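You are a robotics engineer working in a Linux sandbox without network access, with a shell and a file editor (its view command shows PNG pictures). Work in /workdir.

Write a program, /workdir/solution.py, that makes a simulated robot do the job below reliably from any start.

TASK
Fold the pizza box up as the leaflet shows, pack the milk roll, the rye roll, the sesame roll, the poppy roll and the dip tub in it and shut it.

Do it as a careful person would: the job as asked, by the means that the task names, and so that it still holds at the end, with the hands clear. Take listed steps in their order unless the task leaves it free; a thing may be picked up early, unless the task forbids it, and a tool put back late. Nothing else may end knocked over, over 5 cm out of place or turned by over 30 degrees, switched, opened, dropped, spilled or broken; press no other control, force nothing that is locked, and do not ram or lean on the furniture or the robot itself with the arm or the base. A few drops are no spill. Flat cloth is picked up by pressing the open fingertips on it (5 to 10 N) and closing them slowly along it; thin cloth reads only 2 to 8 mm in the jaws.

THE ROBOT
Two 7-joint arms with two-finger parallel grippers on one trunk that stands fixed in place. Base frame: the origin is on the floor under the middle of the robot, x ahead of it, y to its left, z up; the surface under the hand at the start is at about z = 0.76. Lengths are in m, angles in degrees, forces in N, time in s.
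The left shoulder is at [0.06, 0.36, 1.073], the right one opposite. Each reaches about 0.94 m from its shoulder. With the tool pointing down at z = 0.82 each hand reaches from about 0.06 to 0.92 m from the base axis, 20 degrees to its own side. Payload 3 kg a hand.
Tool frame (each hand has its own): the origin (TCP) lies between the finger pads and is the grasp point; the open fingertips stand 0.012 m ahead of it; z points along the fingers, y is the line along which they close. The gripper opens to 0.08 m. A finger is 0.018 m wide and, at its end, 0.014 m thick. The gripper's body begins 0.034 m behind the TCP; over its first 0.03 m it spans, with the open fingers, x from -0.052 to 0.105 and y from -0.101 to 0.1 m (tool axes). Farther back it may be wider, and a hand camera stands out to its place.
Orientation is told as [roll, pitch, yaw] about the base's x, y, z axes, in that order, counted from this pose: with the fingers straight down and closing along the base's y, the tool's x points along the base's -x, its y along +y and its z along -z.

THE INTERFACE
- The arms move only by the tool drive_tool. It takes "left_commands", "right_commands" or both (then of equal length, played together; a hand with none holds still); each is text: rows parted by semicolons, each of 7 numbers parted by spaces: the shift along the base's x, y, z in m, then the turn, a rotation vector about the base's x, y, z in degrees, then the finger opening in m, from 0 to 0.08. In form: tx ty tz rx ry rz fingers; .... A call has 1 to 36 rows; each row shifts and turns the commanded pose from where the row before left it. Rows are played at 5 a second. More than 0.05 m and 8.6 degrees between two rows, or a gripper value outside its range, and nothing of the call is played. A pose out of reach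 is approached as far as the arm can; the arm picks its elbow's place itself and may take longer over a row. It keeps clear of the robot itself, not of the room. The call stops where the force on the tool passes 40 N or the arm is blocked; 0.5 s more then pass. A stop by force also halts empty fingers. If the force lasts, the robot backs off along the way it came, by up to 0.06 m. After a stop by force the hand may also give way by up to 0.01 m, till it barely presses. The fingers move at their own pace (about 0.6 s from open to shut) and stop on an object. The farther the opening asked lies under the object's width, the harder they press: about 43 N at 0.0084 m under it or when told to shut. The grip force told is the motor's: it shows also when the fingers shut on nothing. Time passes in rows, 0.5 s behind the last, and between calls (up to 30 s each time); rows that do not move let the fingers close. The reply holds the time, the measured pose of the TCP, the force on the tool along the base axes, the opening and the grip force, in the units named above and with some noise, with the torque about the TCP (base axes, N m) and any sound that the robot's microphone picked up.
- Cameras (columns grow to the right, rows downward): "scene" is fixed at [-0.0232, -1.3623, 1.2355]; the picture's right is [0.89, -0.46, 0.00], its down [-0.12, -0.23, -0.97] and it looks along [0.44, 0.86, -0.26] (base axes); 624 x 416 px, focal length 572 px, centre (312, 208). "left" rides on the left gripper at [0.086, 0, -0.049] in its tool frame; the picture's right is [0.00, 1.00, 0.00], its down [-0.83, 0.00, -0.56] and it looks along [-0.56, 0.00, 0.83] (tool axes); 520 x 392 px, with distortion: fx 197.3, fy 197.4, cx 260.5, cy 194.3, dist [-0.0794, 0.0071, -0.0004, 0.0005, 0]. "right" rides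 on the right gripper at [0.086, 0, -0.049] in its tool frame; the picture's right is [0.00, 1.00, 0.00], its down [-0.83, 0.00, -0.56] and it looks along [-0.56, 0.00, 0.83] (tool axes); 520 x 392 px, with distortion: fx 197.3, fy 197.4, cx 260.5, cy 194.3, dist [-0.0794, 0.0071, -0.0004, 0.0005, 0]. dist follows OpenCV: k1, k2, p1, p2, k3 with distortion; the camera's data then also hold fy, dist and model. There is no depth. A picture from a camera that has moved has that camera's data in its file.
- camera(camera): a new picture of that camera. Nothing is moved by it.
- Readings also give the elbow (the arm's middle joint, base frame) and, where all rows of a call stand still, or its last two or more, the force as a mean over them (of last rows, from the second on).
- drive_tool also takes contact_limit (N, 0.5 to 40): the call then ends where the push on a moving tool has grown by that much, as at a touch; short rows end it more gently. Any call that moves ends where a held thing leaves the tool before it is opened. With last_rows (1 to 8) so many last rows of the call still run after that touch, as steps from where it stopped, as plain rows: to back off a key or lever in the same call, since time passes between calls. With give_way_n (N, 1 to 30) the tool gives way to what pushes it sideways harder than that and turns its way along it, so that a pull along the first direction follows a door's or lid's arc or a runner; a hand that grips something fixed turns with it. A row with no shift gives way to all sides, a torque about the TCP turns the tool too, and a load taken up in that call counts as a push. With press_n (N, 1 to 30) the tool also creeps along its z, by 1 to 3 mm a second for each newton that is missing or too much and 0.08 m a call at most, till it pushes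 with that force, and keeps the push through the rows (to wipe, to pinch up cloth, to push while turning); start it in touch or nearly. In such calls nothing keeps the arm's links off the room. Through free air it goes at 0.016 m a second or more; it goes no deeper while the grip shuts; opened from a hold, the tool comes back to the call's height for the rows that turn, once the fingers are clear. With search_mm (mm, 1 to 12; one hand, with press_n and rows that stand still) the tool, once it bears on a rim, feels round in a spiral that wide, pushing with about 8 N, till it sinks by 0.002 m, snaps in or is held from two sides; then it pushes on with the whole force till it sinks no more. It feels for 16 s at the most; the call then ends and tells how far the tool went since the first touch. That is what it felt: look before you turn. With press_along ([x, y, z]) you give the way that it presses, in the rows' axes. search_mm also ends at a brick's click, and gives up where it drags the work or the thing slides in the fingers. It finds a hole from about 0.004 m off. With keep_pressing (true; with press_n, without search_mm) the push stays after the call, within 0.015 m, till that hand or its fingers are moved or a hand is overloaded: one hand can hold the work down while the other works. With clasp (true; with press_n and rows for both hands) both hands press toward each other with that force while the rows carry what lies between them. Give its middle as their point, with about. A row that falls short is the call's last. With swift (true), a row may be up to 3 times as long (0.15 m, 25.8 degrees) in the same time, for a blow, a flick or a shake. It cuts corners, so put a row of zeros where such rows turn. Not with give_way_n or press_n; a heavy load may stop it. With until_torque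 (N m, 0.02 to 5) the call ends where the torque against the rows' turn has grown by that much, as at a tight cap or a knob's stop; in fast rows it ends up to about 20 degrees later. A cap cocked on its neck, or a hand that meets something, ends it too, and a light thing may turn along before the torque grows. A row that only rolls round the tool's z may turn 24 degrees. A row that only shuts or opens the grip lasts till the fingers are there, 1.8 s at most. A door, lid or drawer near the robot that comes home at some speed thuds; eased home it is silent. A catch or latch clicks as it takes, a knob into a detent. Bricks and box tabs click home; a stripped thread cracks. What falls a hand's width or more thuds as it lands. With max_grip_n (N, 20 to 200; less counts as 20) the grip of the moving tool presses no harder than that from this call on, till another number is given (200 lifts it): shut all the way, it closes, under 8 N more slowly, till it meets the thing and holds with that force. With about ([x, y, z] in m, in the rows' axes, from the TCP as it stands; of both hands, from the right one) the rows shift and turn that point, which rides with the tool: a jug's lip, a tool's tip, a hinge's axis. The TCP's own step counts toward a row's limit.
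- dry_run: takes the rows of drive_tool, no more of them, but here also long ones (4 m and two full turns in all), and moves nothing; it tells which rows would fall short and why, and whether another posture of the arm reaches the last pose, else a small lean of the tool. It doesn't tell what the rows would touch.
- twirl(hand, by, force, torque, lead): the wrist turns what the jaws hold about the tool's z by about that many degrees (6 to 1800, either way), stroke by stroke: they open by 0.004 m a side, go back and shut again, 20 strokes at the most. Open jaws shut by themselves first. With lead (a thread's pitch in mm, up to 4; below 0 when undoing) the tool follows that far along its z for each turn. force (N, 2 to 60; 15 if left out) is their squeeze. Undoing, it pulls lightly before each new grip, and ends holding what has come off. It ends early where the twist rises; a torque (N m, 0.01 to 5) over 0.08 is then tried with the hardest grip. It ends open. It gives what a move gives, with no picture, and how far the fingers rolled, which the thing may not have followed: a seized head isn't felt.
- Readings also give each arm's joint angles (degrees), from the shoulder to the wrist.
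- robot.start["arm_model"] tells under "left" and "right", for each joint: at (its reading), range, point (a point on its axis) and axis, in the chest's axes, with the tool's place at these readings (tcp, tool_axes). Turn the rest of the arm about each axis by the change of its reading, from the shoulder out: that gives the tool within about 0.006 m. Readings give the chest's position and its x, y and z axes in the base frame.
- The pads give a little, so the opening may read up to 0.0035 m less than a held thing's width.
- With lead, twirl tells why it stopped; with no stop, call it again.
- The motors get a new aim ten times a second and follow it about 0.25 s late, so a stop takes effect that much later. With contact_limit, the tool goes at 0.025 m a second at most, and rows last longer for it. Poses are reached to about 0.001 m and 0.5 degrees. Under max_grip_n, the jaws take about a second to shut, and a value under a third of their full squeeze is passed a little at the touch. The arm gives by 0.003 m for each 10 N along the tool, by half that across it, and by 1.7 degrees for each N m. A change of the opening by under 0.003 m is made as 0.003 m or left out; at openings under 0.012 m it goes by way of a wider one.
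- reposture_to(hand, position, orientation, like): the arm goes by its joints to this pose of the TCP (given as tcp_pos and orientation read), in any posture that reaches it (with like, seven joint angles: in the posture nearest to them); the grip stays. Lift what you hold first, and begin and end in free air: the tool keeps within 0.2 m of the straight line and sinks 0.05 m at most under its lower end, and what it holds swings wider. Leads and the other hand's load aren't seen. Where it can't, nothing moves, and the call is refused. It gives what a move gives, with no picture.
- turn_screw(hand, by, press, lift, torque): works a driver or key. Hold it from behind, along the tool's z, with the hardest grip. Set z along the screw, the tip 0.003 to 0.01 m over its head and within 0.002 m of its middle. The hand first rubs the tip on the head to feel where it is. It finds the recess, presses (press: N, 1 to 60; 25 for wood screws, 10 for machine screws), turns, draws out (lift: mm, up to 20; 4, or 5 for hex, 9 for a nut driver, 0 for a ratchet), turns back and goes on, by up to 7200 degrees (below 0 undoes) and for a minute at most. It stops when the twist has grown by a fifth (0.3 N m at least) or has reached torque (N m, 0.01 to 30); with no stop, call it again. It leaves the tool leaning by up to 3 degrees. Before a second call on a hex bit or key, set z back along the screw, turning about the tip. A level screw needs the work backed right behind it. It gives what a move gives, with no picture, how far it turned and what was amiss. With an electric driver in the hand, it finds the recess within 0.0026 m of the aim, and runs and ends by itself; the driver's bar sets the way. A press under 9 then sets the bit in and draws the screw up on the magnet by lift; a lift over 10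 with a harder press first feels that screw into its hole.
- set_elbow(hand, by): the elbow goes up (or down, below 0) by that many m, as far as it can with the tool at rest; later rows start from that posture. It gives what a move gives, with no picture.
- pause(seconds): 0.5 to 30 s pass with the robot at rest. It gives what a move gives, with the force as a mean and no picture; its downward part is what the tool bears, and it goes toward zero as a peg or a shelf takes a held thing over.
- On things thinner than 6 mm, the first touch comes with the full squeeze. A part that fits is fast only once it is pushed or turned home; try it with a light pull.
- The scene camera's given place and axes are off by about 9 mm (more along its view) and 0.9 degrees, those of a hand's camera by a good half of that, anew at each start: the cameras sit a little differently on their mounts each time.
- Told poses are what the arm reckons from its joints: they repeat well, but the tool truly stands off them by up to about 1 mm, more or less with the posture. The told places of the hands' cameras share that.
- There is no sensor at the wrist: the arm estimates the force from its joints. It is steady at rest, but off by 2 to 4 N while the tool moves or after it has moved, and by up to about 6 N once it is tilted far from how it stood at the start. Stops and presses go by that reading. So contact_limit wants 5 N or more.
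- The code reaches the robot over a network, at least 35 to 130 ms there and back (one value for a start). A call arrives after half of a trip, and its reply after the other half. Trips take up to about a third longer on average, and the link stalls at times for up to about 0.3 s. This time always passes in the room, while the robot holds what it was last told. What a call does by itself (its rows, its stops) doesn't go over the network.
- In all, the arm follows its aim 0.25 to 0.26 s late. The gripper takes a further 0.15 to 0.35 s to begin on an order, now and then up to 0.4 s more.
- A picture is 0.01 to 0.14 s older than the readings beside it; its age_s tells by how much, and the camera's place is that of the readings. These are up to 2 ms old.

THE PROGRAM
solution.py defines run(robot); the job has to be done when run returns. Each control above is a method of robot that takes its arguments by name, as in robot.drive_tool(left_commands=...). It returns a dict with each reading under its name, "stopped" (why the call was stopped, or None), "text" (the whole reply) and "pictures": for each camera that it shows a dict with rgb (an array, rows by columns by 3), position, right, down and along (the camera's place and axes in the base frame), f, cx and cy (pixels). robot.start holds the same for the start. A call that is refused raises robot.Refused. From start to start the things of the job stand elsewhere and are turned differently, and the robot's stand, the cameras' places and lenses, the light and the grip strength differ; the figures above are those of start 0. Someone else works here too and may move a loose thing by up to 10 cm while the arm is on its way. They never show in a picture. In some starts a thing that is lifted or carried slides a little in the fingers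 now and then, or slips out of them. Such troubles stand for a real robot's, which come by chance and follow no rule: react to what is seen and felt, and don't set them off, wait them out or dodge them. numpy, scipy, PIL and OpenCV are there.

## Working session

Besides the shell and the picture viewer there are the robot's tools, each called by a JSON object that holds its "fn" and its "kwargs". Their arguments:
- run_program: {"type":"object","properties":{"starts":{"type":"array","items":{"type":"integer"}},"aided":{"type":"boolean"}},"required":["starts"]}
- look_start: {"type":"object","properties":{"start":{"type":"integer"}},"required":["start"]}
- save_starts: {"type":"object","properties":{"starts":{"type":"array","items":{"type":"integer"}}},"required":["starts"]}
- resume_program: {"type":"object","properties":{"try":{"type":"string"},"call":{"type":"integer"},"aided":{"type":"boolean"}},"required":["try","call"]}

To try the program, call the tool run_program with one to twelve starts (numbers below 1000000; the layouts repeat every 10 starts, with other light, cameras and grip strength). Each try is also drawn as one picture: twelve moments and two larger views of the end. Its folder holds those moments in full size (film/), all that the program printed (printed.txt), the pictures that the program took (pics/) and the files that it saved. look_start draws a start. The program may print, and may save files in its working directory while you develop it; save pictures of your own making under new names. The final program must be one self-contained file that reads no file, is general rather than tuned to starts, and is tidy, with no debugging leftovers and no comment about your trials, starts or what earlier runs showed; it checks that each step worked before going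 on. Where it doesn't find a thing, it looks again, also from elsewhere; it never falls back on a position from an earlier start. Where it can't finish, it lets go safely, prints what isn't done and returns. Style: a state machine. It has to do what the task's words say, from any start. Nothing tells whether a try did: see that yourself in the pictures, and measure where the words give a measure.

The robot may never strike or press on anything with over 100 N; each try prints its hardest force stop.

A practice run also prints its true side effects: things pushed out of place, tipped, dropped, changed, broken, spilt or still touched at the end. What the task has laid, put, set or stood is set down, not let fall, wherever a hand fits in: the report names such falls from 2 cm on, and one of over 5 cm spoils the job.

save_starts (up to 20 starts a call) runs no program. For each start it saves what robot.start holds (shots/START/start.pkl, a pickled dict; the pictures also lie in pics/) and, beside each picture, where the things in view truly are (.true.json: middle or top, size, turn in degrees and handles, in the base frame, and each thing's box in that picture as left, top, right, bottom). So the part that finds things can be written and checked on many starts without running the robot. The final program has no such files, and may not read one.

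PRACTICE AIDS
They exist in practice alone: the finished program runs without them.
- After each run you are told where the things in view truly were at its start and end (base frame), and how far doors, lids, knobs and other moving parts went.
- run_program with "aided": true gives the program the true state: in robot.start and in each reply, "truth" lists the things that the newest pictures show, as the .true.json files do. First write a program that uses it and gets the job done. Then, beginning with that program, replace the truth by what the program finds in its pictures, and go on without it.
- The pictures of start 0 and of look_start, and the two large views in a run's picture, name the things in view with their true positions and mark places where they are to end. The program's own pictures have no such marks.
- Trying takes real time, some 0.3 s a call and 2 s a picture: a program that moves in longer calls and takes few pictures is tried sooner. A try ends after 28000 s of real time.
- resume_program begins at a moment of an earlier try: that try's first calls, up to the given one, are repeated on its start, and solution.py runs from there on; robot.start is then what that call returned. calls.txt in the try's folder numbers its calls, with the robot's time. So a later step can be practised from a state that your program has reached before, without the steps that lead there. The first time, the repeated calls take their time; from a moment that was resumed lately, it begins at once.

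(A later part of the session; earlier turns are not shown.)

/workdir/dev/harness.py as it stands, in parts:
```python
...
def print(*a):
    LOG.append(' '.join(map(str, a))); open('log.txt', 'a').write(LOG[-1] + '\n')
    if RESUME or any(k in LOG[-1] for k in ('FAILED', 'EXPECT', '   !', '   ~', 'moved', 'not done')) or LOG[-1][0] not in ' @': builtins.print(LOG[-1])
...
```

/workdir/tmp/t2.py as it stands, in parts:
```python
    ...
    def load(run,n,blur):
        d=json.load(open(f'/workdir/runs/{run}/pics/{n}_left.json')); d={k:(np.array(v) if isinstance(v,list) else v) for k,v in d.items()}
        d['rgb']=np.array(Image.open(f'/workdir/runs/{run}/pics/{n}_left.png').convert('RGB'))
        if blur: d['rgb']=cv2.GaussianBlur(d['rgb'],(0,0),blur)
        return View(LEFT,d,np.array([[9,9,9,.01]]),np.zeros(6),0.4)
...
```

```bash
cd /workdir; cat tmp/t5.py; ls runs/155_start3042 runs/155_start3049 | head -90 | tr '\n' ' '; echo; cat runs/155_start3042/printed.txt | cut -c1-220 | tail -20; echo ----; cat runs/155_start3049/printed.txt | cut -c1-220 | tail -20; ls dev
```

```text
import sys, pickle, numpy as np, cv2
sys.path.insert(0,'/workdir')
import solution as S
from PIL import Image
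d=sys.argv[1]; ims=[]
for n in sys.argv[2:]:
    G=pickle.load(open(f'runs/{d}/goods{int(n):03d}.pkl','rb'))
    v=S.View(*G['view'],G['edge'])
    im=G['view'][1]['rgb'].copy()
    so=S.Sorter(v); p=G['hand'][0]
    low,high=(np.clip(p[:2]+w*0.13,(G['edge'],-1),(G['edge']+S.GOODS_DEPTH,1)) for w in (-1,1))
    print(n,G['good'],np.round(p,3),{k:np.round(t['centre'][:2],3).tolist() for k,t in G['true'].items()})
    for g,c in so.find(False,low,high,S.Frame(G['box']['x'],G['box']['y'],G['box']['angle'])):
        m=np.linalg.norm((c-S.vec(*S.ROLLS.values()))/(0.1,0.04,0.25),axis=1)
        name=min(G['true'],key=lambda k:np.linalg.norm(np.array(G['true'][k]['centre'][:2])-g.origin[:2]))
        print('   ',name,np.round(g.origin[:2],3),np.round(c,2),np.round(m,1))
        x,y=v.project(g.world((0,0,0.03))[None])[0]; cv2.circle(im,(int(x),int(y)),3,(255,0,0),-1)
    ims.append(im)
while len(ims)%2: ims.append(ims[0]*0)
Image.fromarray(np.vstack([np.hstack(ims[i:i+2]) for i in range(0,len(ims),2)])).save('tmp/v.png')
runs/155_start3042: calls.txt film film.png goods016.pkl goods291.pkl goods294.pkl goods326.pkl goods329.pkl goods336.pkl goods369.pkl goods374.pkl goods377.pkl goods380.pkl goods397.pkl goods402.pkl goods405.pkl goods408.pkl goods440.pkl goods445.pkl goods448.pkl goods451.pkl goods476.pkl goods481.pkl goods499.pkl goods504.pkl goods507.pkl goods510.pkl goods521.pkl goods528.pkl goods531.pkl goods541.pkl goods546.pkl goods548.pkl goods568.pkl log.txt look014.pkl look026.pkl look035.pkl look041.pkl look047.pkl look066.pkl look086.pkl look105.pkl look116.pkl look136.pkl look147.pkl look161.pkl look171.pkl look185.pkl look214.pkl look222.pkl look276.pkl look288.pkl look553.pkl look577.pkl pics printed.txt solution.py state000.pkl state014.pkl state017.pkl state026.pkl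 state035.pkl state038.pkl state066.pkl state086.pkl state105.pkl state136.pkl state161.pkl state171.pkl state185.pkl state193.pkl state214.pkl state229.pkl state236.pkl state248.pkl state271.pkl state288.pkl state289.pkl state323.pkl state334.pkl state366.pkl state372.pkl state374.pkl state375.pkl state394.pkl state400.pkl state402.pkl state403.pkl 
   ! injected 327 milk roll [-57.  88.] True
   ! stayed behind 329 milk roll
   ! injected 477 poppy roll [10. 85.] False
   moved poppy roll [ 1. 44.] -0.006 hand z 0.125
   ! 518 stow stopped in row 5 (left hand): the held thing left the tool; the commanded pose is now the 
   ! stayed behind 521 dip tub
   ! end 548 5 milk [-54 -32  16]/170 rye  [ 28 -58  16]/0 sesa [57 26 16]/0 popp [ 0 -3 13]/171 dip  [-25  50  16]/0
----
   ! injected 326 milk roll [-46.  79.] False
   moved milk roll [19. 50.] -0.005 hand z 0.125
   ! injected 414 sesame roll [54. 65.] False
   moved sesame roll [ 2. 38.] 0.001 hand z 0.125
   ! end 482 5 milk [-56 -29  14]/170 rye  [ 28 -55  16]/0 sesa [55 65 14]/0 popp [-2 -1 16]/0 dip  [-26  51  16]/0
dry.py
dry_stubs.py
e1.py
e2.py
e3.py
e4.py
e5.py
e6.py
e7.py
e8.py
fake.py
goodsgap.py
grid.py
harness.py
kin.py
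lib0.py
lib1.py
model.py
old_steps3.txt
old_steps4.txt
r1.py
r2.py
steps1.py
steps2.py
steps3.py
steps4.py
tl.py
verify.py
```

```bash
cd /workdir; cat dev/harness.py 2>/dev/null | head -150; cat mk.py
```

```text
# ================================================================ development harness
import pickle, base64, time, traceback
TRUE_NAMES = {'right side': ('side', NEAR), 'left side': ('side', FAR), 'right lid wing': ('wing', NEAR), 'left lid wing': ('wing', FAR), 'lid flap': 'flap',
              'right front ear': ('ear', NEAR, FRONT), 'right back ear': ('ear', NEAR, BACK), 'left front ear': ('ear', FAR, FRONT), 'left back ear': ('ear', FAR, BACK)}
PIV = {'right side': (-.0915, 0), 'left side': (.0915, 0), 'front wall': (0, .0965), 'back wall': (0, -.0965)}
def short(k):
    return ''.join(w[0] for w in k.split()) if isinstance(k, str) and ' ' in k else k if isinstance(k, str) else k[0][0] + 'nf'[k[1] > 0] + ('BF'[k[2] > 0] if len(k) > 2 else '')
def true_box(T):
    T = {k.replace('pizza box ', ''): t for k, t in T.items()}
    bends = {TRUE_NAMES.get(k, k): t['now'] for k, t in T.items() if 'now' in t}
    t = T.get('pizza box')
    if not t: return None, bends
    th = wrap(t['yaw'] - 180)
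    A = np.array([(0, 0)] + [PIV[k] for k in PIV if k in T], float); B = np.array([t['centre'][:2]] + [T[k]['pivot'][:2] for k in PIV if k in T]); a, c = A - A.mean(0), B - B.mean(0)
    if len(A) > 2: th = 0.4 * th + 0.6 * np.degrees(np.arctan2((a[:, 0] * c[:, 1] - a[:, 1] * c[:, 0]).sum(), (a * c).sum()))
    return Frame(*(B.mean(0) - turn((0, 0, 1), th)[:2, :2] @ A.mean(0)), th), bends
class Spy:
    def __init__(s, robot): s.r, s.T, s.n, s.start, s.Refused = robot, {}, CALL0, robot.start, robot.Refused; s.felt = []; s.hand = LEFT
    def __getattr__(s, name):
        def call(**kw):
            try: r = getattr(s.r, name)(**kw); s.n += 1
            except s.Refused as e: print('   ! refused', s.n, s.job.state, name, kw.get('hand'), str(e)[:100], [s.job.arms.reply[h + '_joint angles'] for h in HANDS]); raise
            if name == 'camera': s.T.update({t['name']: t for t in r.get('truth', [])})
            else: s.T = {}
            if name == 'pause': s.felt.append('%.1f/%.1f' % (r[s.hand + '_gripper_width'] * 1000, r[s.hand + '_finger_force']))
            if r.get('stopped'): print('   -' if 'left the tool' in r['stopped'] and s.job.state in ('grasp', 'exp', 'inner_wall', 'square_wings') else '   !', s.n, s.job.state, r['stopped'][:90])
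            for l in r['text'].split('\n'):
                if 'out of reach' in l: print('   !', s.n, l[:200])
                if l.startswith('heard') and 'click' not in l: print('   ~', s.n, l[:80])
            return r
        return call
_squeeze = Arms.squeeze
def squeeze(self, hand):
    self.robot.felt = []; self.robot.hand = hand; r = _squeeze(self, hand)
    print('   feel %.1f %.1f/%.1f' % (self.aim[hand].width * 1000, self.read(hand, 'gripper_width') * 1000, self.read(hand, 'finger_force')), *self.robot.felt, '= %.2f' % r); return r
Arms.squeeze = squeeze
_touch = Arms.touch
def touch(self, hand, pose):
    _touch(self, hand, pose); print('   touch', self.robot.n, hand, '%.1f' % (1000 * self.height_error[hand]))
Arms.touch = touch
_fit_tub = fit_tub
def fit_tub(views, near):
    lid, way = _fit_tub(views, near); t = JOB[0].robot.T.get(TUB)
    print('   ! tub', JOB[0].robot.n, 'at', np.round(lid - 0.0115 * way, 3), 'tilt %.0f heading %.0f' % (np.degrees(np.arccos(way[2])), np.degrees(np.arctan2(way[1], way[0]))), t and 'err %s tilt %.0f' % (np.round(1000 * (lid - 0.0115 * way - t['centre'])), t['tilt']))
    return lid, way
JOB = []
class Dev(Job):
    def tub_grasp(self, lid, way):
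        pose, tilt = Job.tub_grasp(self, lid, way); print('   ! tub grasp yaw %.0f lean %.0f tilt %.0f clear %.1f skew %.2f' % (pose.yaw, np.degrees(np.arccos(pose.lean[2, 2])), tilt, 1000 * self.clearance(pose), way @ pose.axes[:, 1])); return pose, tilt
    def view(self, hand):
        v = Job.view(self, hand)
        if SAVE and hand == LEFT and self.state in ('survey_goods', 'find_good', 'grasp', 'stow', 'tuck_flap', 'find_tub', 'exp'):
            pickle.dump({'view': (v.hand, v.picture, v.spheres, v.mount.copy()), 'true': {k: t for k, t in self.robot.T.items() if k in GOODS}, 'box': self.box and vars(self.box), 'edge': self.edge, 'state': self.state, 'good': self.good, 'packed': list(self.packed), 'hand': (self.arms.aim[LEFT].p, self.arms.aim[LEFT].yaw)}, open('goods%03d.pkl' % self.robot.n, 'wb'))
        return v
    def calibrate(self, hand, views): self.logged(lambda: Job.calibrate(self, hand, views), views, [], True)
    def locate(self, views): self.logged(lambda: Job.locate(self, views), views, self.creases)
    def logged(self, call, views, creases, calibrate=False):
        before = (self.box, dict(self.bends)); error = None
        try: call()
        except Failed as e: error = e
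        F, bends = true_box(self.robot.T); ag = '%d/%d' % agreement(views, self.box, self.bends)
        if SAVE: pickle.dump({'views': [(v.hand, v.picture, v.spheres, v.mount.copy()) for v in views], 'before': (vars(before[0]), before[1]), 'creases': list(creases), 'true': F and vars(F), 'bends': bends, 'state': self.state}, open('look%03d.pkl' % self.robot.n, 'wb'))
        if F:
            e = F.local(self.box.origin) * 1000
            print('   look %d (%.3f %.3f %.1f) err %.1f %.1f %.1f %s |' % (self.robot.n, F.x, F.y, F.angle, e[0], e[1], self.box.angle - F.angle, ag), ' '.join('%s %.0f/%s' % (short(k), self.bends.get(k, 0), '%.0f' % bends[k] if k in bends else '?') for k in creases))
            if CHEAT == 1 and not calibrate: self.box = F; self.bends.update(bends); error = None
        else: print('   look %d (%.3f %.3f %.1f) %s |' % (self.robot.n, self.box.x, self.box.y, self.box.angle, ag), ' '.join('%s %.0f' % (short(k), self.bends.get(k, 0)) for k in creases))
        if error: raise error
    def sight(self, pose, reach):
        old = dict(self.goods); R = Job.sight(self, pose, reach); found = self.goods[self.good] if R else None
        if self.state == 'stow':
            if R: print('   ! stayed behind', self.robot.n, self.good)
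            return R
        t = self.robot.T.get(self.good); true = t and Good(*t['centre'][:2], t['yaw'], round(t['foot_top_z'][0] - TABLE_Z, 4))
        if true and self.good in old and self.state == 'grasp' and np.linalg.norm(true.origin - old[self.good].origin) > 0.02: print('   moved', self.good, np.round((true.origin - old[self.good].origin)[:2] * 1000), true.floor, 'hand z', round(self.arms.aim[LEFT].p[2] - 0.772, 3))
        if true: print('   see', self.robot.n, self.good, found and '%s yaw %.0f floor %.3f/%.3f' % (np.round((found.origin - true.origin)[:2] * 1000), wrap(4 * (found.angle - true.angle)) / 4, found.floor, true.floor), 'lies %s tilt %.0f' % (np.round((self.box.local(true.origin)[:2] - SPOTS[GOODS.index(self.good)][:2]) * 1000), t['tilt']) if abs(self.box.local(true.origin)[1]) < .09 else '')
        else: print('   see', self.robot.n, self.good, bool(found), len(self.goods))
        return R
    def peek(self, tag, cameras=('scene', LEFT)):
        if not VERBOSE: return
        if self.state == 'stow':
            self.view(LEFT); t = self.robot.T.get(self.good); a = self.arms.aim[LEFT]
            return print('   peek', self.robot.n, tag, t and np.round(a.axes.T @ (t['centre'] - a.p) * 1000), t and t['tilt'], self.arms.read(LEFT, 'gripper_width'), self.arms.read(LEFT, 'finger_force'))
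        for c in cameras: self.robot.camera(camera=c)
        F, b = true_box(self.robot.T); print('   peek', self.robot.n, tag, F and np.round(self.box.local(F.origin)[:2] * 1000), F and round(F.angle - self.box.angle, 1), ' '.join('%s %.0f' % (short(k), b[k]) for k in (['back wall', 'lid', 'flap'] + WINGS if self.locked else self.creases) if k in b), np.round(self.arms.read(LEFT, 'contact_force')), np.round(self.arms.read(RIGHT, 'contact_force')), [float(self.arms.read(h, 'finger_force')) for h in HANDS])
    def step(self, state):
        self.state = state.__name__
        pickle.dump({'state': self.state, 'job': {k: v for k, v in vars(self).items() if k not in ('robot', 'arms', 'box', 'goods', 'tub_goal')}, 'goods': {k: (g.x, g.y, g.angle, g.floor) for k, g in self.goods.items()}, 'grips': self.arms.grips, 'box': self.box and (self.box.x, self.box.y, self.box.angle),
                     'aim': {h: (p.p, p.lean, p.yaw, p.width) for h, p in self.arms.aim.items()}, 'holds': self.arms.holds, 'reply': {k: v for k, v in self.arms.reply.items() if k not in ('pictures', 'truth')}}, open('state%03d.pkl' % self.robot.n, 'wb'))
        print('@%d %s' % (self.robot.n, self.state))
        if self.state == STOP: return None
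        try: return state(self)
        except Failed as e:
            if RETRY: raise
            print('   FAILED', e); return None
STATES = 'survey survey_table survey_goods place_blank start_far_side near_side far_side back_ears front_ears square_sides front_wall inner_wall lock_tabs back_wall flap wings square_wings turn_back find_good grasp stow find_tub turn_tub raise_lid tuck_flap press_lid'.split()
def _wrap(name):
    def state(self): return self.step(getattr(Job, name))
    state.__name__ = name; setattr(Dev, name, state)
for _name in STATES: _wrap(_name)
import builtins
LOG = []
def print(*a):
    LOG.append(' '.join(map(str, a))); open('log.txt', 'a').write(LOG[-1] + '\n')
    if RESUME or any(k in LOG[-1] for k in ('FAILED', 'EXPECT', '   !', '   ~', 'moved', 'not done')) or LOG[-1][0] not in ' @': builtins.print(LOG[-1])
def run(robot):
    spy = Spy(robot)
    if RESUME:
        S = pickle.loads(base64.b64decode(RESUME)); spy.start = S['reply']; job = Dev(spy); vars(job).update(S['job']); job.box = S['box'] and Frame(*S['box'])
        job.arms.aim = {h: Pose(*p) for h, p in S['aim'].items()}; job.arms.holds = S['holds']; job.arms.grips = S.get('grips', set()); job.goods = {k: Good(*g) for k, g in S.get('goods', {}).items()}; state = getattr(job, S['state'])
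    else: job = Dev(spy); state = job.survey
    spy.job = job; JOB.append(job)
    if TRACE:
        play = job.arms.play
        def traced(hands, path):
            done = 0
            if len(path) < 12: return play(hands, path)
            for i in range(0, len(path), TRACE):
                done += play(hands, path[i:i + TRACE])
                if job.arms.reply['stopped']: break
                job.peek('%s %d/%d w %.4f %.4f' % (''.join(h[0] for h in hands), done, len(path), *[job.arms.read(h, 'gripper_width') for h in HANDS]), ('scene', hands[0]))
            return done
        job.arms.play = traced
    if 'exp' in globals(): job.state = 'exp'; return exp(job)
    job.work(state)
"""mk.py [final] [RESUME=run@call] [STOP=state] [CHEAT=1] [SAVE=1] [VERBOSE=0] [RETRY=1]"""
import sys, glob, base64, subprocess
src = ''.join(open(f).read() for f in sorted(glob.glob('/workdir/fin/*.py')))
if 'final' not in sys.argv:
    o = dict(RESUME='', STOP='', CHEAT='0', SAVE='1', VERBOSE='1', RETRY='0', TRACE='0', EXP=''); o.update(a.split('=') for a in sys.argv[1:]); call = 0; blob = ''
    if o['RESUME']:
        run, call = o['RESUME'].split('@'); call = int(call)
        f = glob.glob('/workdir/runs/%s*/**/state%03d.pkl' % (run, call), recursive=True)[0]; blob = base64.b64encode(open(f, 'rb').read()).decode(); print('resume', f)
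    src += '\n\nRESUME = %r\nCALL0 = %d\nSTOP = %r\n' % (blob, call, o['STOP']) + ''.join('%s = %s\n' % (k, o[k]) for k in ('CHEAT', 'SAVE', 'VERBOSE', 'RETRY', 'TRACE')) + open('/workdir/dev/harness.py').read()
if 'final' not in sys.argv and o['EXP']: src += open('/workdir/tmp/%s.py' % o['EXP']).read()
open('/workdir/solution.py', 'w').write(src)
subprocess.run([sys.executable, '-c', 'import solution'], cwd='/workdir')
```

```bash
cd /workdir; sed -n '/@28[0-9] find_good/,$p' runs/155_start3042/log.txt | cut -c1-170 | head -110; echo; grep -n -i "broken\|side effect" -r runs/155_start3042/*.txt | head
```

```text
@288 find_good
@289 grasp
   see 291 milk roll [-0.  1.] yaw 0 floor 0.008/0.008 
   see 294 milk roll [1. 1.] yaw 4 floor 0.008/0.008 
   feel 50.5 50.2/0.1 50.2/0.0 50.2/0.1 50.2/0.1 50.2/0.1 50.2/0.0 = 0.08
   feel 48.9 50.2/0.2 50.2/0.0 50.2/0.2 50.2/0.1 50.2/0.1 50.2/0.0 = 0.10
   - 310 grasp stopped in row 4 (left hand): the held thing left the tool; the commanded pose is now the 
   feel 47.3 47.5/1.0 47.5/0.8 47.5/0.3 47.5/0.8 47.5/0.8 47.5/0.6 = 0.62
   feel 45.7 45.9/1.6 45.9/1.3 45.9/0.9 45.9/1.1 45.9/1.4 45.9/1.5 = 1.23
@323 stow
   ! injected 327 milk roll [-57.  88.] True
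   ! stayed behind 329 milk roll
   feel 45.7 45.9/0.0 45.9/0.0 45.9/0.1 45.9/0.0 45.9/0.1 45.9/0.1 = 0.08
@334 grasp
   see 336 milk roll [ 1. -0.] yaw 6 floor 0.003/-0.004 lies [-5. 46.] tilt 170
   feel 50.5 50.8/0.1 50.8/0.1 50.8/0.1 50.8/0.1 50.8/0.0 50.8/0.2 = 0.10
   feel 48.9 49.2/0.6 49.2/0.5 49.2/0.4 49.2/0.2 49.2/0.8 49.2/0.0 = 0.35
   - 353 grasp stopped in row 4 (left hand): the held thing left the tool; the commanded pose is now the 
   feel 47.3 47.5/1.2 47.5/0.8 47.5/0.1 47.5/0.8 47.5/0.5 47.5/1.1 = 0.62
   feel 45.7 45.9/1.4 45.9/1.8 45.9/1.0 45.9/1.5 45.9/0.9 45.9/1.2 = 1.15
@366 stow
@372 grasp
   see 374 milk roll [ 0. -1.] yaw -6 floor 0.003/-0.004 lies [-0. -1.] tilt 170
@374 find_good
@375 grasp
   see 377 rye roll [-1.  1.] yaw 1 floor 0.008/0.008 
   see 380 rye roll [0. 1.] yaw -3 floor 0.008/0.008 
   feel 50.5 50.8/0.0 50.8/0.1 50.8/0.0 50.8/0.0 50.8/0.1 50.8/0.2 = 0.08
   feel 48.9 49.2/1.0 49.2/1.8 49.2/1.0 49.2/1.5 49.2/0.6 49.2/1.0 = 1.02
@394 stow
@400 grasp
   see 402 rye roll [0. 1.] yaw 1 floor 0.003/0.003 lies [-0. -1.] tilt 0
@402 find_good
@403 grasp
   see 405 sesame roll [-1.  1.] yaw 2 floor 0.008/0.008 
   see 408 sesame roll [-0.  1.] yaw -1 floor 0.008/0.008 
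   feel 50.5 50.2/0.0 50.2/0.1 50.2/0.0 50.2/0.1 50.2/0.0 50.2/0.0 = 0.03
   feel 48.9 50.2/0.1 50.2/0.0 50.2/0.1 50.2/0.1 50.2/0.0 50.2/0.1 = 0.08
   - 424 grasp stopped in row 4 (left hand): the held thing left the tool; the commanded pose is now the 
   feel 47.3 47.5/0.7 47.5/0.9 47.5/0.4 47.5/0.4 47.5/0.9 47.5/0.4 = 0.53
   feel 45.7 45.9/1.5 45.9/1.2 45.9/1.4 45.9/1.2 45.9/1.3 45.9/1.2 = 1.27
@437 stow
@443 grasp
   see 445 sesame roll [-0.  2.] yaw -2 floor 0.003/0.003 lies [ 2. -1.] tilt 0
@445 find_good
@446 grasp
   see 448 poppy roll [-1.  2.] yaw 0 floor 0.008/0.008 
   see 451 poppy roll [-1.  1.] yaw -4 floor 0.008/0.008 
   feel 50.5 50.8/0.1 50.8/0.1 50.8/0.2 50.8/0.0 50.8/0.0 50.8/0.1 = 0.08
   feel 48.9 48.8/0.1 48.8/0.6 48.8/0.3 48.8/0.5 48.8/0.2 48.8/0.1 = 0.28
   - 467 grasp stopped in row 4 (left hand): the held thing left the tool; the commanded pose is now the 
   feel 47.3 47.2/0.8 47.2/0.9 47.2/1.5 47.2/0.6 47.2/1.3 47.2/0.9 = 1.08
@473 stow
   ! injected 477 poppy roll [10. 85.] False
@479 grasp
   moved poppy roll [ 1. 44.] -0.006 hand z 0.125
   see 481 poppy roll [0. 1.] yaw -5 floor 0.003/-0.006 lies [ 1. 44.] tilt 171
   feel 50.5 50.8/0.4 50.8/0.9 50.8/0.3 50.8/0.6 50.8/0.7 50.8/0.5 = 0.52
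   feel 48.9 49.2/1.4 49.2/1.8 49.2/0.9 49.2/1.0 49.2/1.4 49.2/1.1 = 1.10
@496 stow
@502 grasp
   see 504 poppy roll [1. 2.] yaw -4 floor 0.003/-0.006 lies [-0. -1.] tilt 171
@504 find_good
@505 grasp
   see 507 dip tub [0. 1.] yaw -12 floor 0.000/0.000 
   see 510 dip tub [0. 1.] yaw 3 floor 0.000/0.000 
   feel 50.5 51.8/18.3 51.8/18.3 51.8/18.4 51.8/18.6 51.8/18.5 51.8/18.3 = 18.45
@517 stow
   ! 518 stow stopped in row 5 (left hand): the held thing left the tool; the commanded pose is now the 
   ! stayed behind 521 dip tub
   feel 50.5 50.2/0.0 50.2/0.0 50.2/0.0 50.2/0.1 50.2/0.1 50.2/0.0 = 0.05
@526 grasp
   see 528 dip tub [-0.  1.] yaw -18 floor 0.000/0.000 
   see 531 dip tub [0. 2.] yaw -14 floor 0.000/0.000 
   feel 50.5 52.1/19.0 52.1/18.9 52.1/18.4 52.1/18.8 52.1/18.8 52.1/19.0 = 18.75
@538 stow
@544 grasp
   see 546 dip tub [0. 0.] yaw -18 floor 0.003/0.003 lies [1. 0.] tilt 0
@546 find_good
@546 raise_lid
   ! end 548 5 milk [-54 -32  16]/170 rye  [ 28 -58  16]/0 sesa [57 26 16]/0 popp [ 0 -3 13]/171 dip  [-25  50  16]/0
@548 raise_lid
   look 553 (0.499 -0.106 0.0) err 0.3 0.9 0.2 377/428 | bw 23/? lid -0/-1
@559 tuck_flap
@568 press_lid
   look 577 (0.505 -0.105 0.0) err 0.2 1.1 0.5 449/511 | bw 88/? lid 90/93
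```

```bash
cd /workdir; sed -n '/@27[0-9] find_good/,$p' runs/155_start3040/log.txt | cut -c1-170 | head -70; python - <<'E'
import pickle,numpy as np
for n in (321,324,326,328):
    G=pickle.load(open(f'/workdir/runs/155_start3040/goods{n:03d}.pkl','rb'))
    print(n,G['box'],G['hand'],G['true'].get('milk roll'))
E
```

```text
@277 find_good
@278 grasp
   see 280 milk roll [0. 0.] yaw 1 floor 0.008/0.008 
   see 283 milk roll [2. 0.] yaw 1 floor 0.008/0.008 
   feel 50.5 49.9/0.1 49.9/0.1 49.9/0.0 49.9/0.0 49.9/0.0 49.9/0.0 = 0.00
   feel 48.9 49.9/0.1 49.9/0.1 49.9/0.0 49.9/0.1 49.9/0.1 49.9/0.0 = 0.05
   - 299 grasp stopped in row 4 (left hand): the held thing left the tool; the commanded pose is now the 
   feel 47.3 47.4/1.0 47.4/0.3 47.4/0.9 47.4/0.5 47.4/0.7 47.4/0.1 = 0.55
   - 307 grasp stopped in row 4 (left hand): the held thing left the tool; the commanded pose is now the 
   feel 45.7 45.8/1.3 45.8/1.0 45.8/1.7 45.8/1.6 45.8/1.8 45.8/2.1 = 1.80
@313 stow
   ! injected 317 milk roll [-45.  95.] False
@319 grasp
   moved milk roll [ 26. 145.] -0.005 hand z 0.125
   see 321 milk roll None 
@321 find_good
   see 324 milk roll None 
   see 326 milk roll [ 1. -7.] yaw 32 floor 0.008/-0.005 
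@326 grasp
   see 328 milk roll [-2. -8.] yaw 1 floor 0.008/-0.005 
   ! 330 grasp stopped in row 2 (left hand): the force on the tool passed its limit at 40 N (the readings
grasp: stopped in row 2 (left hand): the force on the tool passed its limit at 40 N (the readings are from after the stop)
   look 337 (0.512 -0.143 1.0) err -0.2 1.0 -0.4 247/316 | bw 21/? flap 53/49 wn 100/92 wf 92/92
@337 find_good
@338 grasp
   see 340 milk roll None 
@340 find_good
   see 343 milk roll None 
   see 345 milk roll [ 1. -7.] yaw 32 floor 0.008/-0.006 
@345 grasp
   see 347 milk roll [-1. -8.] yaw -10 floor 0.008/-0.006 
   see 350 milk roll [ 2. -5.] yaw 13 floor 0.008/-0.006 
   ! 351 grasp stopped in row 4 (left hand): the force on the tool passed its limit at 45 N (the readings
grasp: stopped in row 4 (left hand): the force on the tool passed its limit at 45 N (the readings are from after the stop)
   look 358 (0.514 -0.145 0.0) err 0.5 1.2 0.3 256/321 | bw 21/? flap 53/49 wn 99/92 wf 92/92
@358 find_good
@359 grasp
   see 361 milk roll None 
@361 find_good
   see 364 milk roll None 
   see 366 milk roll [ 1. -7.] yaw 39 floor 0.008/-0.006 
@366 grasp
   see 368 milk roll [-1. -9.] yaw 8 floor 0.008/-0.006 
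   ! 370 grasp stopped in row 2 (left hand): the force on the tool passed its limit at 40 N (the readings
grasp: stopped in row 2 (left hand): the force on the tool passed its limit at 40 N (the readings are from after the stop)
   look 377 (0.514 -0.146 0.0) err 0.3 1.5 0.5 256/321 | bw 21/? flap 53/49 wn 99/92 wf 92/92
@377 find_good
@378 grasp
   see 380 milk roll [-2. -8.] yaw 8 floor 0.008/-0.006 
   see 383 milk roll [ 0. -4.] yaw -15 floor 0.008/-0.006 
   ! 384 grasp stopped in row 4 (left hand): the force on the tool passed its limit at 44 N (the readings
grasp: stopped in row 4 (left hand): the force on the tool passed its limit at 44 N (the readings are from after the stop)
   look 391 (0.515 -0.147 1.0) err -0.5 1.0 -0.5 254/320 | bw 21/? flap 53/49 wn 98/92 wf 92/92
@391 find_good
@392 grasp
   see 394 milk roll [-1. -8.] yaw 8 floor 0.008/-0.006 
   ! 396 grasp stopped in row 2 (left hand): the force on the tool passed its limit at 40 N (the readings
grasp: stopped in row 2 (left hand): the force on the tool passed its limit at 40 N (the readings are from after the stop)
   look 403 (0.514 -0.148 1.0) err 0.0 1.3 -0.4 257/322 | bw 21/? flap 52/49 wn 98/92 wf 92/92
@403 find_good
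@404 grasp
   see 406 milk roll [-1. -8.] yaw 7 floor 0.008/-0.006 
   ! 408 grasp stopped in row 2 (left hand): the force on the tool passed its limit at 40 N (the readings
grasp: stopped in row 2 (left hand): the force on the tool passed its limit at 40 N (the readings are from after the stop)
Not done: packing the milk roll, packing the rye roll, packing the sesame roll, packing the poppy roll, packing the dip tub, shutting the box
   ! end 412 0 milk [-30 115  24]/67 rye  [-23 177  21]/0 sesa [ 49 273  21]/0 popp [ 62 190  21]/0 dip  [157 185  13]/0
321 {'x': np.float64(0.5121632439247187), 'y': np.float64(-0.1415909285614365), 'angle': np.float64(0.5326026384351645), 'origin': array([ 0.51216324, -0.14159093,  0.76      ]), 'axes': array([[ 0.9999568 , -0.00929554,  0.        ],
       [ 0.00929554,  0.9999568 ,  0.        ],
       [ 0.        ,  0.        ,  1.        ]])} (array([ 0.51239563, -0.16658985,  0.897     ]), np.float64(-89.46739736156484)) {'name': 'milk roll', 'centre': [0.484, -0.028, 0.784], 'size': [0.054, 0.05, 0.027], 'yaw': 2.0, 'tilt': 76, 'foot_top_z': [0.755, 0.814]}
324 {'x': np.float64(0.5121632439247187), 'y': np.float64(-0.1415909285614365), 'angle': np.float64(0.5326026384351645), 'origin': array([ 0.51216324, -0.14159093,  0.76      ]), 'axes': array([[ 0.9999568 , -0.00929554,  0.        ],
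       [ 0.00929554,  0.9999568 ,  0.        ],
       [ 0.        ,  0.        ,  1.        ]])} (array([ 0.51239563, -0.16658985,  0.897     ]), np.float64(-89.46739736156484)) {'name': 'milk roll', 'centre': [0.484, -0.028, 0.784], 'size': [0.054, 0.05, 0.027], 'yaw': 2.0, 'tilt': 76, 'foot_top_z': [0.755, 0.814]}
326 {'x': np.float64(0.5121632439247187), 'y': np.float64(-0.1415909285614365), 'angle': np.float64(0.5326026384351645), 'origin': array([ 0.51216324, -0.14159093,  0.76      ]), 'axes': array([[ 0.9999568 , -0.00929554,  0.        ],
       [ 0.00929554,  0.9999568 ,  0.        ],
       [ 0.        ,  0.        ,  1.        ]])} (array([0.542     , 0.08018717, 0.972     ]), 0.0) {'name': 'milk roll', 'centre': [0.484, -0.028, 0.784], 'size': [0.054, 0.05, 0.027], 'yaw': 2.0, 'tilt': 76, 'foot_top_z': [0.755, 0.814]}
328 {'x': np.float64(0.5121632439247187), 'y': np.float64(-0.1415909285614365), 'angle': np.float64(0.5326026384351645), 'origin': array([ 0.51216324, -0.14159093,  0.76      ]), 'axes': array([[ 0.9999568 , -0.00929554,  0.        ],
       [ 0.00929554,  0.9999568 ,  0.        ],
       [ 0.        ,  0.        ,  1.        ]])} (array([ 0.4854    , -0.03541283,  0.892     ]), 0.0) {'name': 'milk roll', 'centre': [0.484, -0.028, 0.784], 'size': [0.054, 0.05, 0.027], 'yaw': 2.0, 'tilt': 76, 'foot_top_z': [0.755, 0.814]}
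```

```bash
cd /workdir; sed -n '/^# -.*goods/,$p' fin/c_see.py | head -220
```

```text
(no output)
```

```bash
cd /workdir; grep -n "^class \|^def " fin/c_see.py; sed -n '/^class Good/,/^def crimson/p' fin/c_see.py
```

```text
9:def robot_spheres(readings):
25:def tints(rgb):
31:class View:
84:def silhouette(view, frame, angles):
101:def find_edges(view, frame, angles, reach):
126:def fit_box(views, frame, angles, creases=(), calibrate=()):
153:def agreement(views, frame, angles, names=EDGES):
166:def agrees(views, frame, angles, share, names=EDGES):
171:def rim_contrast(views, frame, angles, name):
186:def measure_box(views, frame, angles, creases):
205:def search_box(views, frame, angles, shift, swing):
229:def flat_outline():
237:def find_table_edge(views, box):
262:class Good(Frame):
270:def circle(radius, height=0.0, count=36):
275:def cushion():
284:class Sorter:
367:def between(points, low, high):
371:def around(plan, radius):
377:def crimson(view):
383:def reddest(views, low, high):
393:def across(ways):
399:def fit_tub(views, near):
class Good(Frame):
    """Where a roll or the tub lies, and the height of what it lies on."""

    def __init__(self, x, y, angle, floor):
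        super().__init__(x, y, angle)
        self.floor = floor


def circle(radius, height=0.0, count=36):
    turns = np.arange(count) * 360 / count
    return np.column_stack([radius * cos(turns), radius * sin(turns), np.full(count, height)])


def cushion():
    """Points on a roll: a flattened ball, squarish from above."""
    round_, up = np.meshgrid(np.arange(0, 360, 6), np.arange(-80, 81, 10))
    wide, tall = ((np.abs(cos(angle)) ** power + np.abs(sin(angle)) ** power) ** (-1 / power)
                  for angle, power in ((round_, 3.3), (up, 2.7)))
    radius = 0.0253 * wide * tall * cos(up)
    return np.stack([radius * cos(round_), radius * sin(round_), 0.012 + 0.0138 * tall * sin(up)], -1).reshape(-1, 3)


class Sorter:
    """Finds the goods in a view. A roll is warmer than all that lies round it; the tub has a white label in a red rim."""

    def __init__(self, view):
        self.view, self.eye = view, view.eye()[0]
        self.tint = cv2.GaussianBlur(tints(view.rgb), (0, 0), 0.8)
        self.warm = cv2.medianBlur(self.tint[..., 0] + 0.25 * self.tint[..., 2], 5)
        self.pale = -self.tint[..., 1]

    def colour(self, points):
        return np.median(self.view.sample(self.tint, self.view.project(points)[None])[0], 0)

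    @staticmethod
    def contrast(inner, outer, scale, axis=-1):
        """How far the level drops outward all round, from -1 to 1. A rise to another roll does not count against it."""
        drops = np.tanh((inner - outer) / scale)
        return np.where(outer > ROLL_WARMTH, np.maximum(drops, 0), drops).mean(axis)

    def fit(self, is_tub, good):
        """The place near a guess where the outline of a roll or of the tub's label follows an edge best, and how well."""
        view, eye = self.view, self.eye
        level, surface = (self.pale, circle(0.0212, 0.0256, 60)) if is_tub else (self.warm, cushion())
        ray = good.world((0, 0, good.floor + 0.015)) - eye
        pixel, across = np.linalg.norm(ray) / view.picture['f'], unit(np.cross(ray, (1, 0, 0)))
        out = circle(1, count=48)[:, :2] @ np.array([across, np.cross(unit(ray), across)])
        for step, swings in ((0.0018, np.arange(0, 90, 15)), (0.0005, np.arange(-12, 13, 4))):
            grid, gap, fits = step * np.arange(-4, 5), max(step, 1.4 * pixel), []
            shifts = np.stack(np.meshgrid(grid, grid, [0]), -1).reshape(-1, 1, 3)
            for angle in good.angle + swings:
                points = Frame(good.x, good.y, angle).world(surface + (0, 0, good.floor))
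                rim = points[((points - eye) @ out.T / ((points - eye) @ ray)[:, None]).argmax(0)]
                inner, outer = (view.sample(level, view.project(rim + shifts + side * gap * out)) for side in (-1, 1))
                shown = view.shows(rim, 2)
                scores = self.contrast(inner * shown, outer * shown, 0.25)
                i = scores.argmax()
                fits.append((scores[i], self.contrast(inner[i] * shown, outer[i] * shown, 0.06),
                             Good(*(good.origin + shifts[i, 0])[:2], angle, good.floor)))
            _, quality, good = max(fits, key=lambda fit: fit[0])
        return good, quality

    def find(self, is_tub, low, high, box):
        """The rolls, or the tubs, between two corners, each with its colour."""
        view = self.view
        axes = (np.arange(a - 0.036, b + 0.036, PIXEL) for a, b in zip(low, high))
        points = np.stack(np.meshgrid(*axes, TABLE_Z + 0.024), -1)[:, :, 0]
        plan = view.sample(self.pale if is_tub else self.warm, view.project(points))
        inner, outer = (0.012, 0.024) if is_tub else (0.018, 0.036)
        merit = self.contrast(np.percentile(around(plan, inner), 25, 0), around(plan, outer), 0.1, 0)
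        merit *= around(view.shows(points, 2).astype(np.float32), 0.024).mean(0) > 0.8
        merit *= between(points, low, high) & (unit(self.eye - points)[..., 2] > 0.55)
        merit = cv2.GaussianBlur(merit, (0, 0), 0.7) + 0.01 * cv2.distanceTransform(np.uint8(merit > 0.75), cv2.DIST_L2, 3)
        while merit.max() > 0.75:
            point = points.reshape(-1, 3)[merit.argmax()]
            merit[np.linalg.norm(points - point, axis=-1) < 0.036] = 0
            in_box = box is not None and (np.abs(box.local(point)[:2]) < (HALF_X, HALF_Y)).all()
            floor = CARD if in_box else BOARD if self.colour(point + circle(0.036, -0.008))[0] > 0.3 else 0.0
            good, quality = self.fit(is_tub, Good(*point[:2], 0, floor))
            if quality > 0.6:
                yield good, self.colour(good.world(np.vstack([circle(r, floor + 0.022) for r in (0.006, 0.012, 0.017)])))

    def goods(self, low, high, box, known):
        """The goods between two corners by name.

        A roll that has stayed keeps its name. One whose place is unknown, or seen to be empty, is told by its colour."""
        def in_sight(good):
            return between(good.origin, low, high) and self.view.shows(good.world(circle(0.024, 0.024)), 2).mean() > 0.8

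        rolls = list(self.find(False, low, high, box))
        costs = np.zeros((len(ROLLS), len(rolls)))
        for k, (roll, seen) in enumerate(rolls):
            misfits = np.linalg.norm((seen - vec(*ROLLS.values())) / (0.1, 0.04, 0.25), axis=1)
            for i, (name, misfit) in enumerate(zip(ROLLS, misfits)):
                if name not in known:
                    costs[i, k] = min(misfit - 4, -0.1) if misfits.min() < 4 else 0
                elif np.linalg.norm(known[name].origin - roll.origin) < 0.025:
                    costs[i, k] = -20 if misfits.min() < 7 else 0
                elif (known[name].floor == CARD) == (roll.floor == CARD) and in_sight(known[name]):
                    costs[i, k] = min(misfit - 4, 0)
        found = {GOODS[i]: rolls[k][0] for i, k in zip(*linear_sum_assignment(costs)) if costs[i, k] < 0}
        found.update([(TUB, tub) for tub, seen in self.find(True, low, high, box) if seen[0] < 0.4][:1])
        return found


def between(points, low, high):
    return ((low <= points[..., :2]) & (points[..., :2] <= high)).all(-1)


def around(plan, radius):
    """For each pixel of a plan, its values on a circle round it."""
    shifts = (np.float32([[1, 0, x], [0, 1, y]]) for x, y, _ in circle(radius / PIXEL, count=18))
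    return np.array([cv2.warpAffine(plan, shift, plan.shape[1::-1]) for shift in shifts])


def crimson(view):
```

```bash
cd /workdir; python tmp/t5.py 155_start3040 324 326 328 350
```

```text
324 milk roll [ 0.512 -0.167  0.897] {'milk roll': [0.484, -0.028], 'rye roll': [0.489, 0.03], 'sesame roll': [0.56, 0.127], 'poppy roll': [0.574, 0.044], 'dip tub': [0.669, 0.04]}
326 milk roll [0.542 0.08  0.972] {'milk roll': [0.484, -0.028], 'rye roll': [0.489, 0.03], 'sesame roll': [0.56, 0.127], 'poppy roll': [0.574, 0.044], 'dip tub': [0.669, 0.04]}
    sesame roll [0.559 0.128] [ 1.02  0.35 -0.22] [5.8 2.4 0.4 2.1]
    poppy roll [0.574 0.045] [ 0.91  0.25 -0.09] [3.3 4.4 3.  0.8]
    rye roll [0.489 0.03 ] [ 0.95  0.41 -0.77] [7.1 0.3 2.4 4. ]
    milk roll [ 0.485 -0.035] [ 0.66  0.18 -0.05] [0.3 6.8 6.  3.8]
328 milk roll [ 0.485 -0.035  0.892] {'milk roll': [0.484, -0.028], 'rye roll': [0.489, 0.03], 'sesame roll': [0.56, 0.127], 'poppy roll': [0.574, 0.044], 'dip tub': [0.669, 0.04]}
    rye roll [0.489 0.031] [ 0.97  0.42 -0.65] [7.3 0.5 2.2 4.1]
    poppy roll [0.569 0.046] [ 0.94  0.26 -0.03] [3.6 4.5 2.9 0.9]
    milk roll [ 0.482 -0.036] [ 0.69  0.2  -0.22] [1.  5.9 5.3 3.2]
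350 milk roll [ 0.483 -0.036  0.822] {'milk roll': [0.484, -0.029], 'rye roll': [0.489, 0.03], 'sesame roll': [0.56, 0.127], 'poppy roll': [0.574, 0.044], 'dip tub': [0.669, 0.04]}
    rye roll [0.49 0.03] [ 0.95  0.4  -0.69] [6.9 0.1 2.2 3.8]
    poppy roll [0.574 0.044] [ 0.94  0.26 -0.03] [3.6 4.4 2.9 0.9]
    milk roll [ 0.486 -0.034] [0.63 0.17 0.09] [0.8 7.4 6.5 4.4]
```

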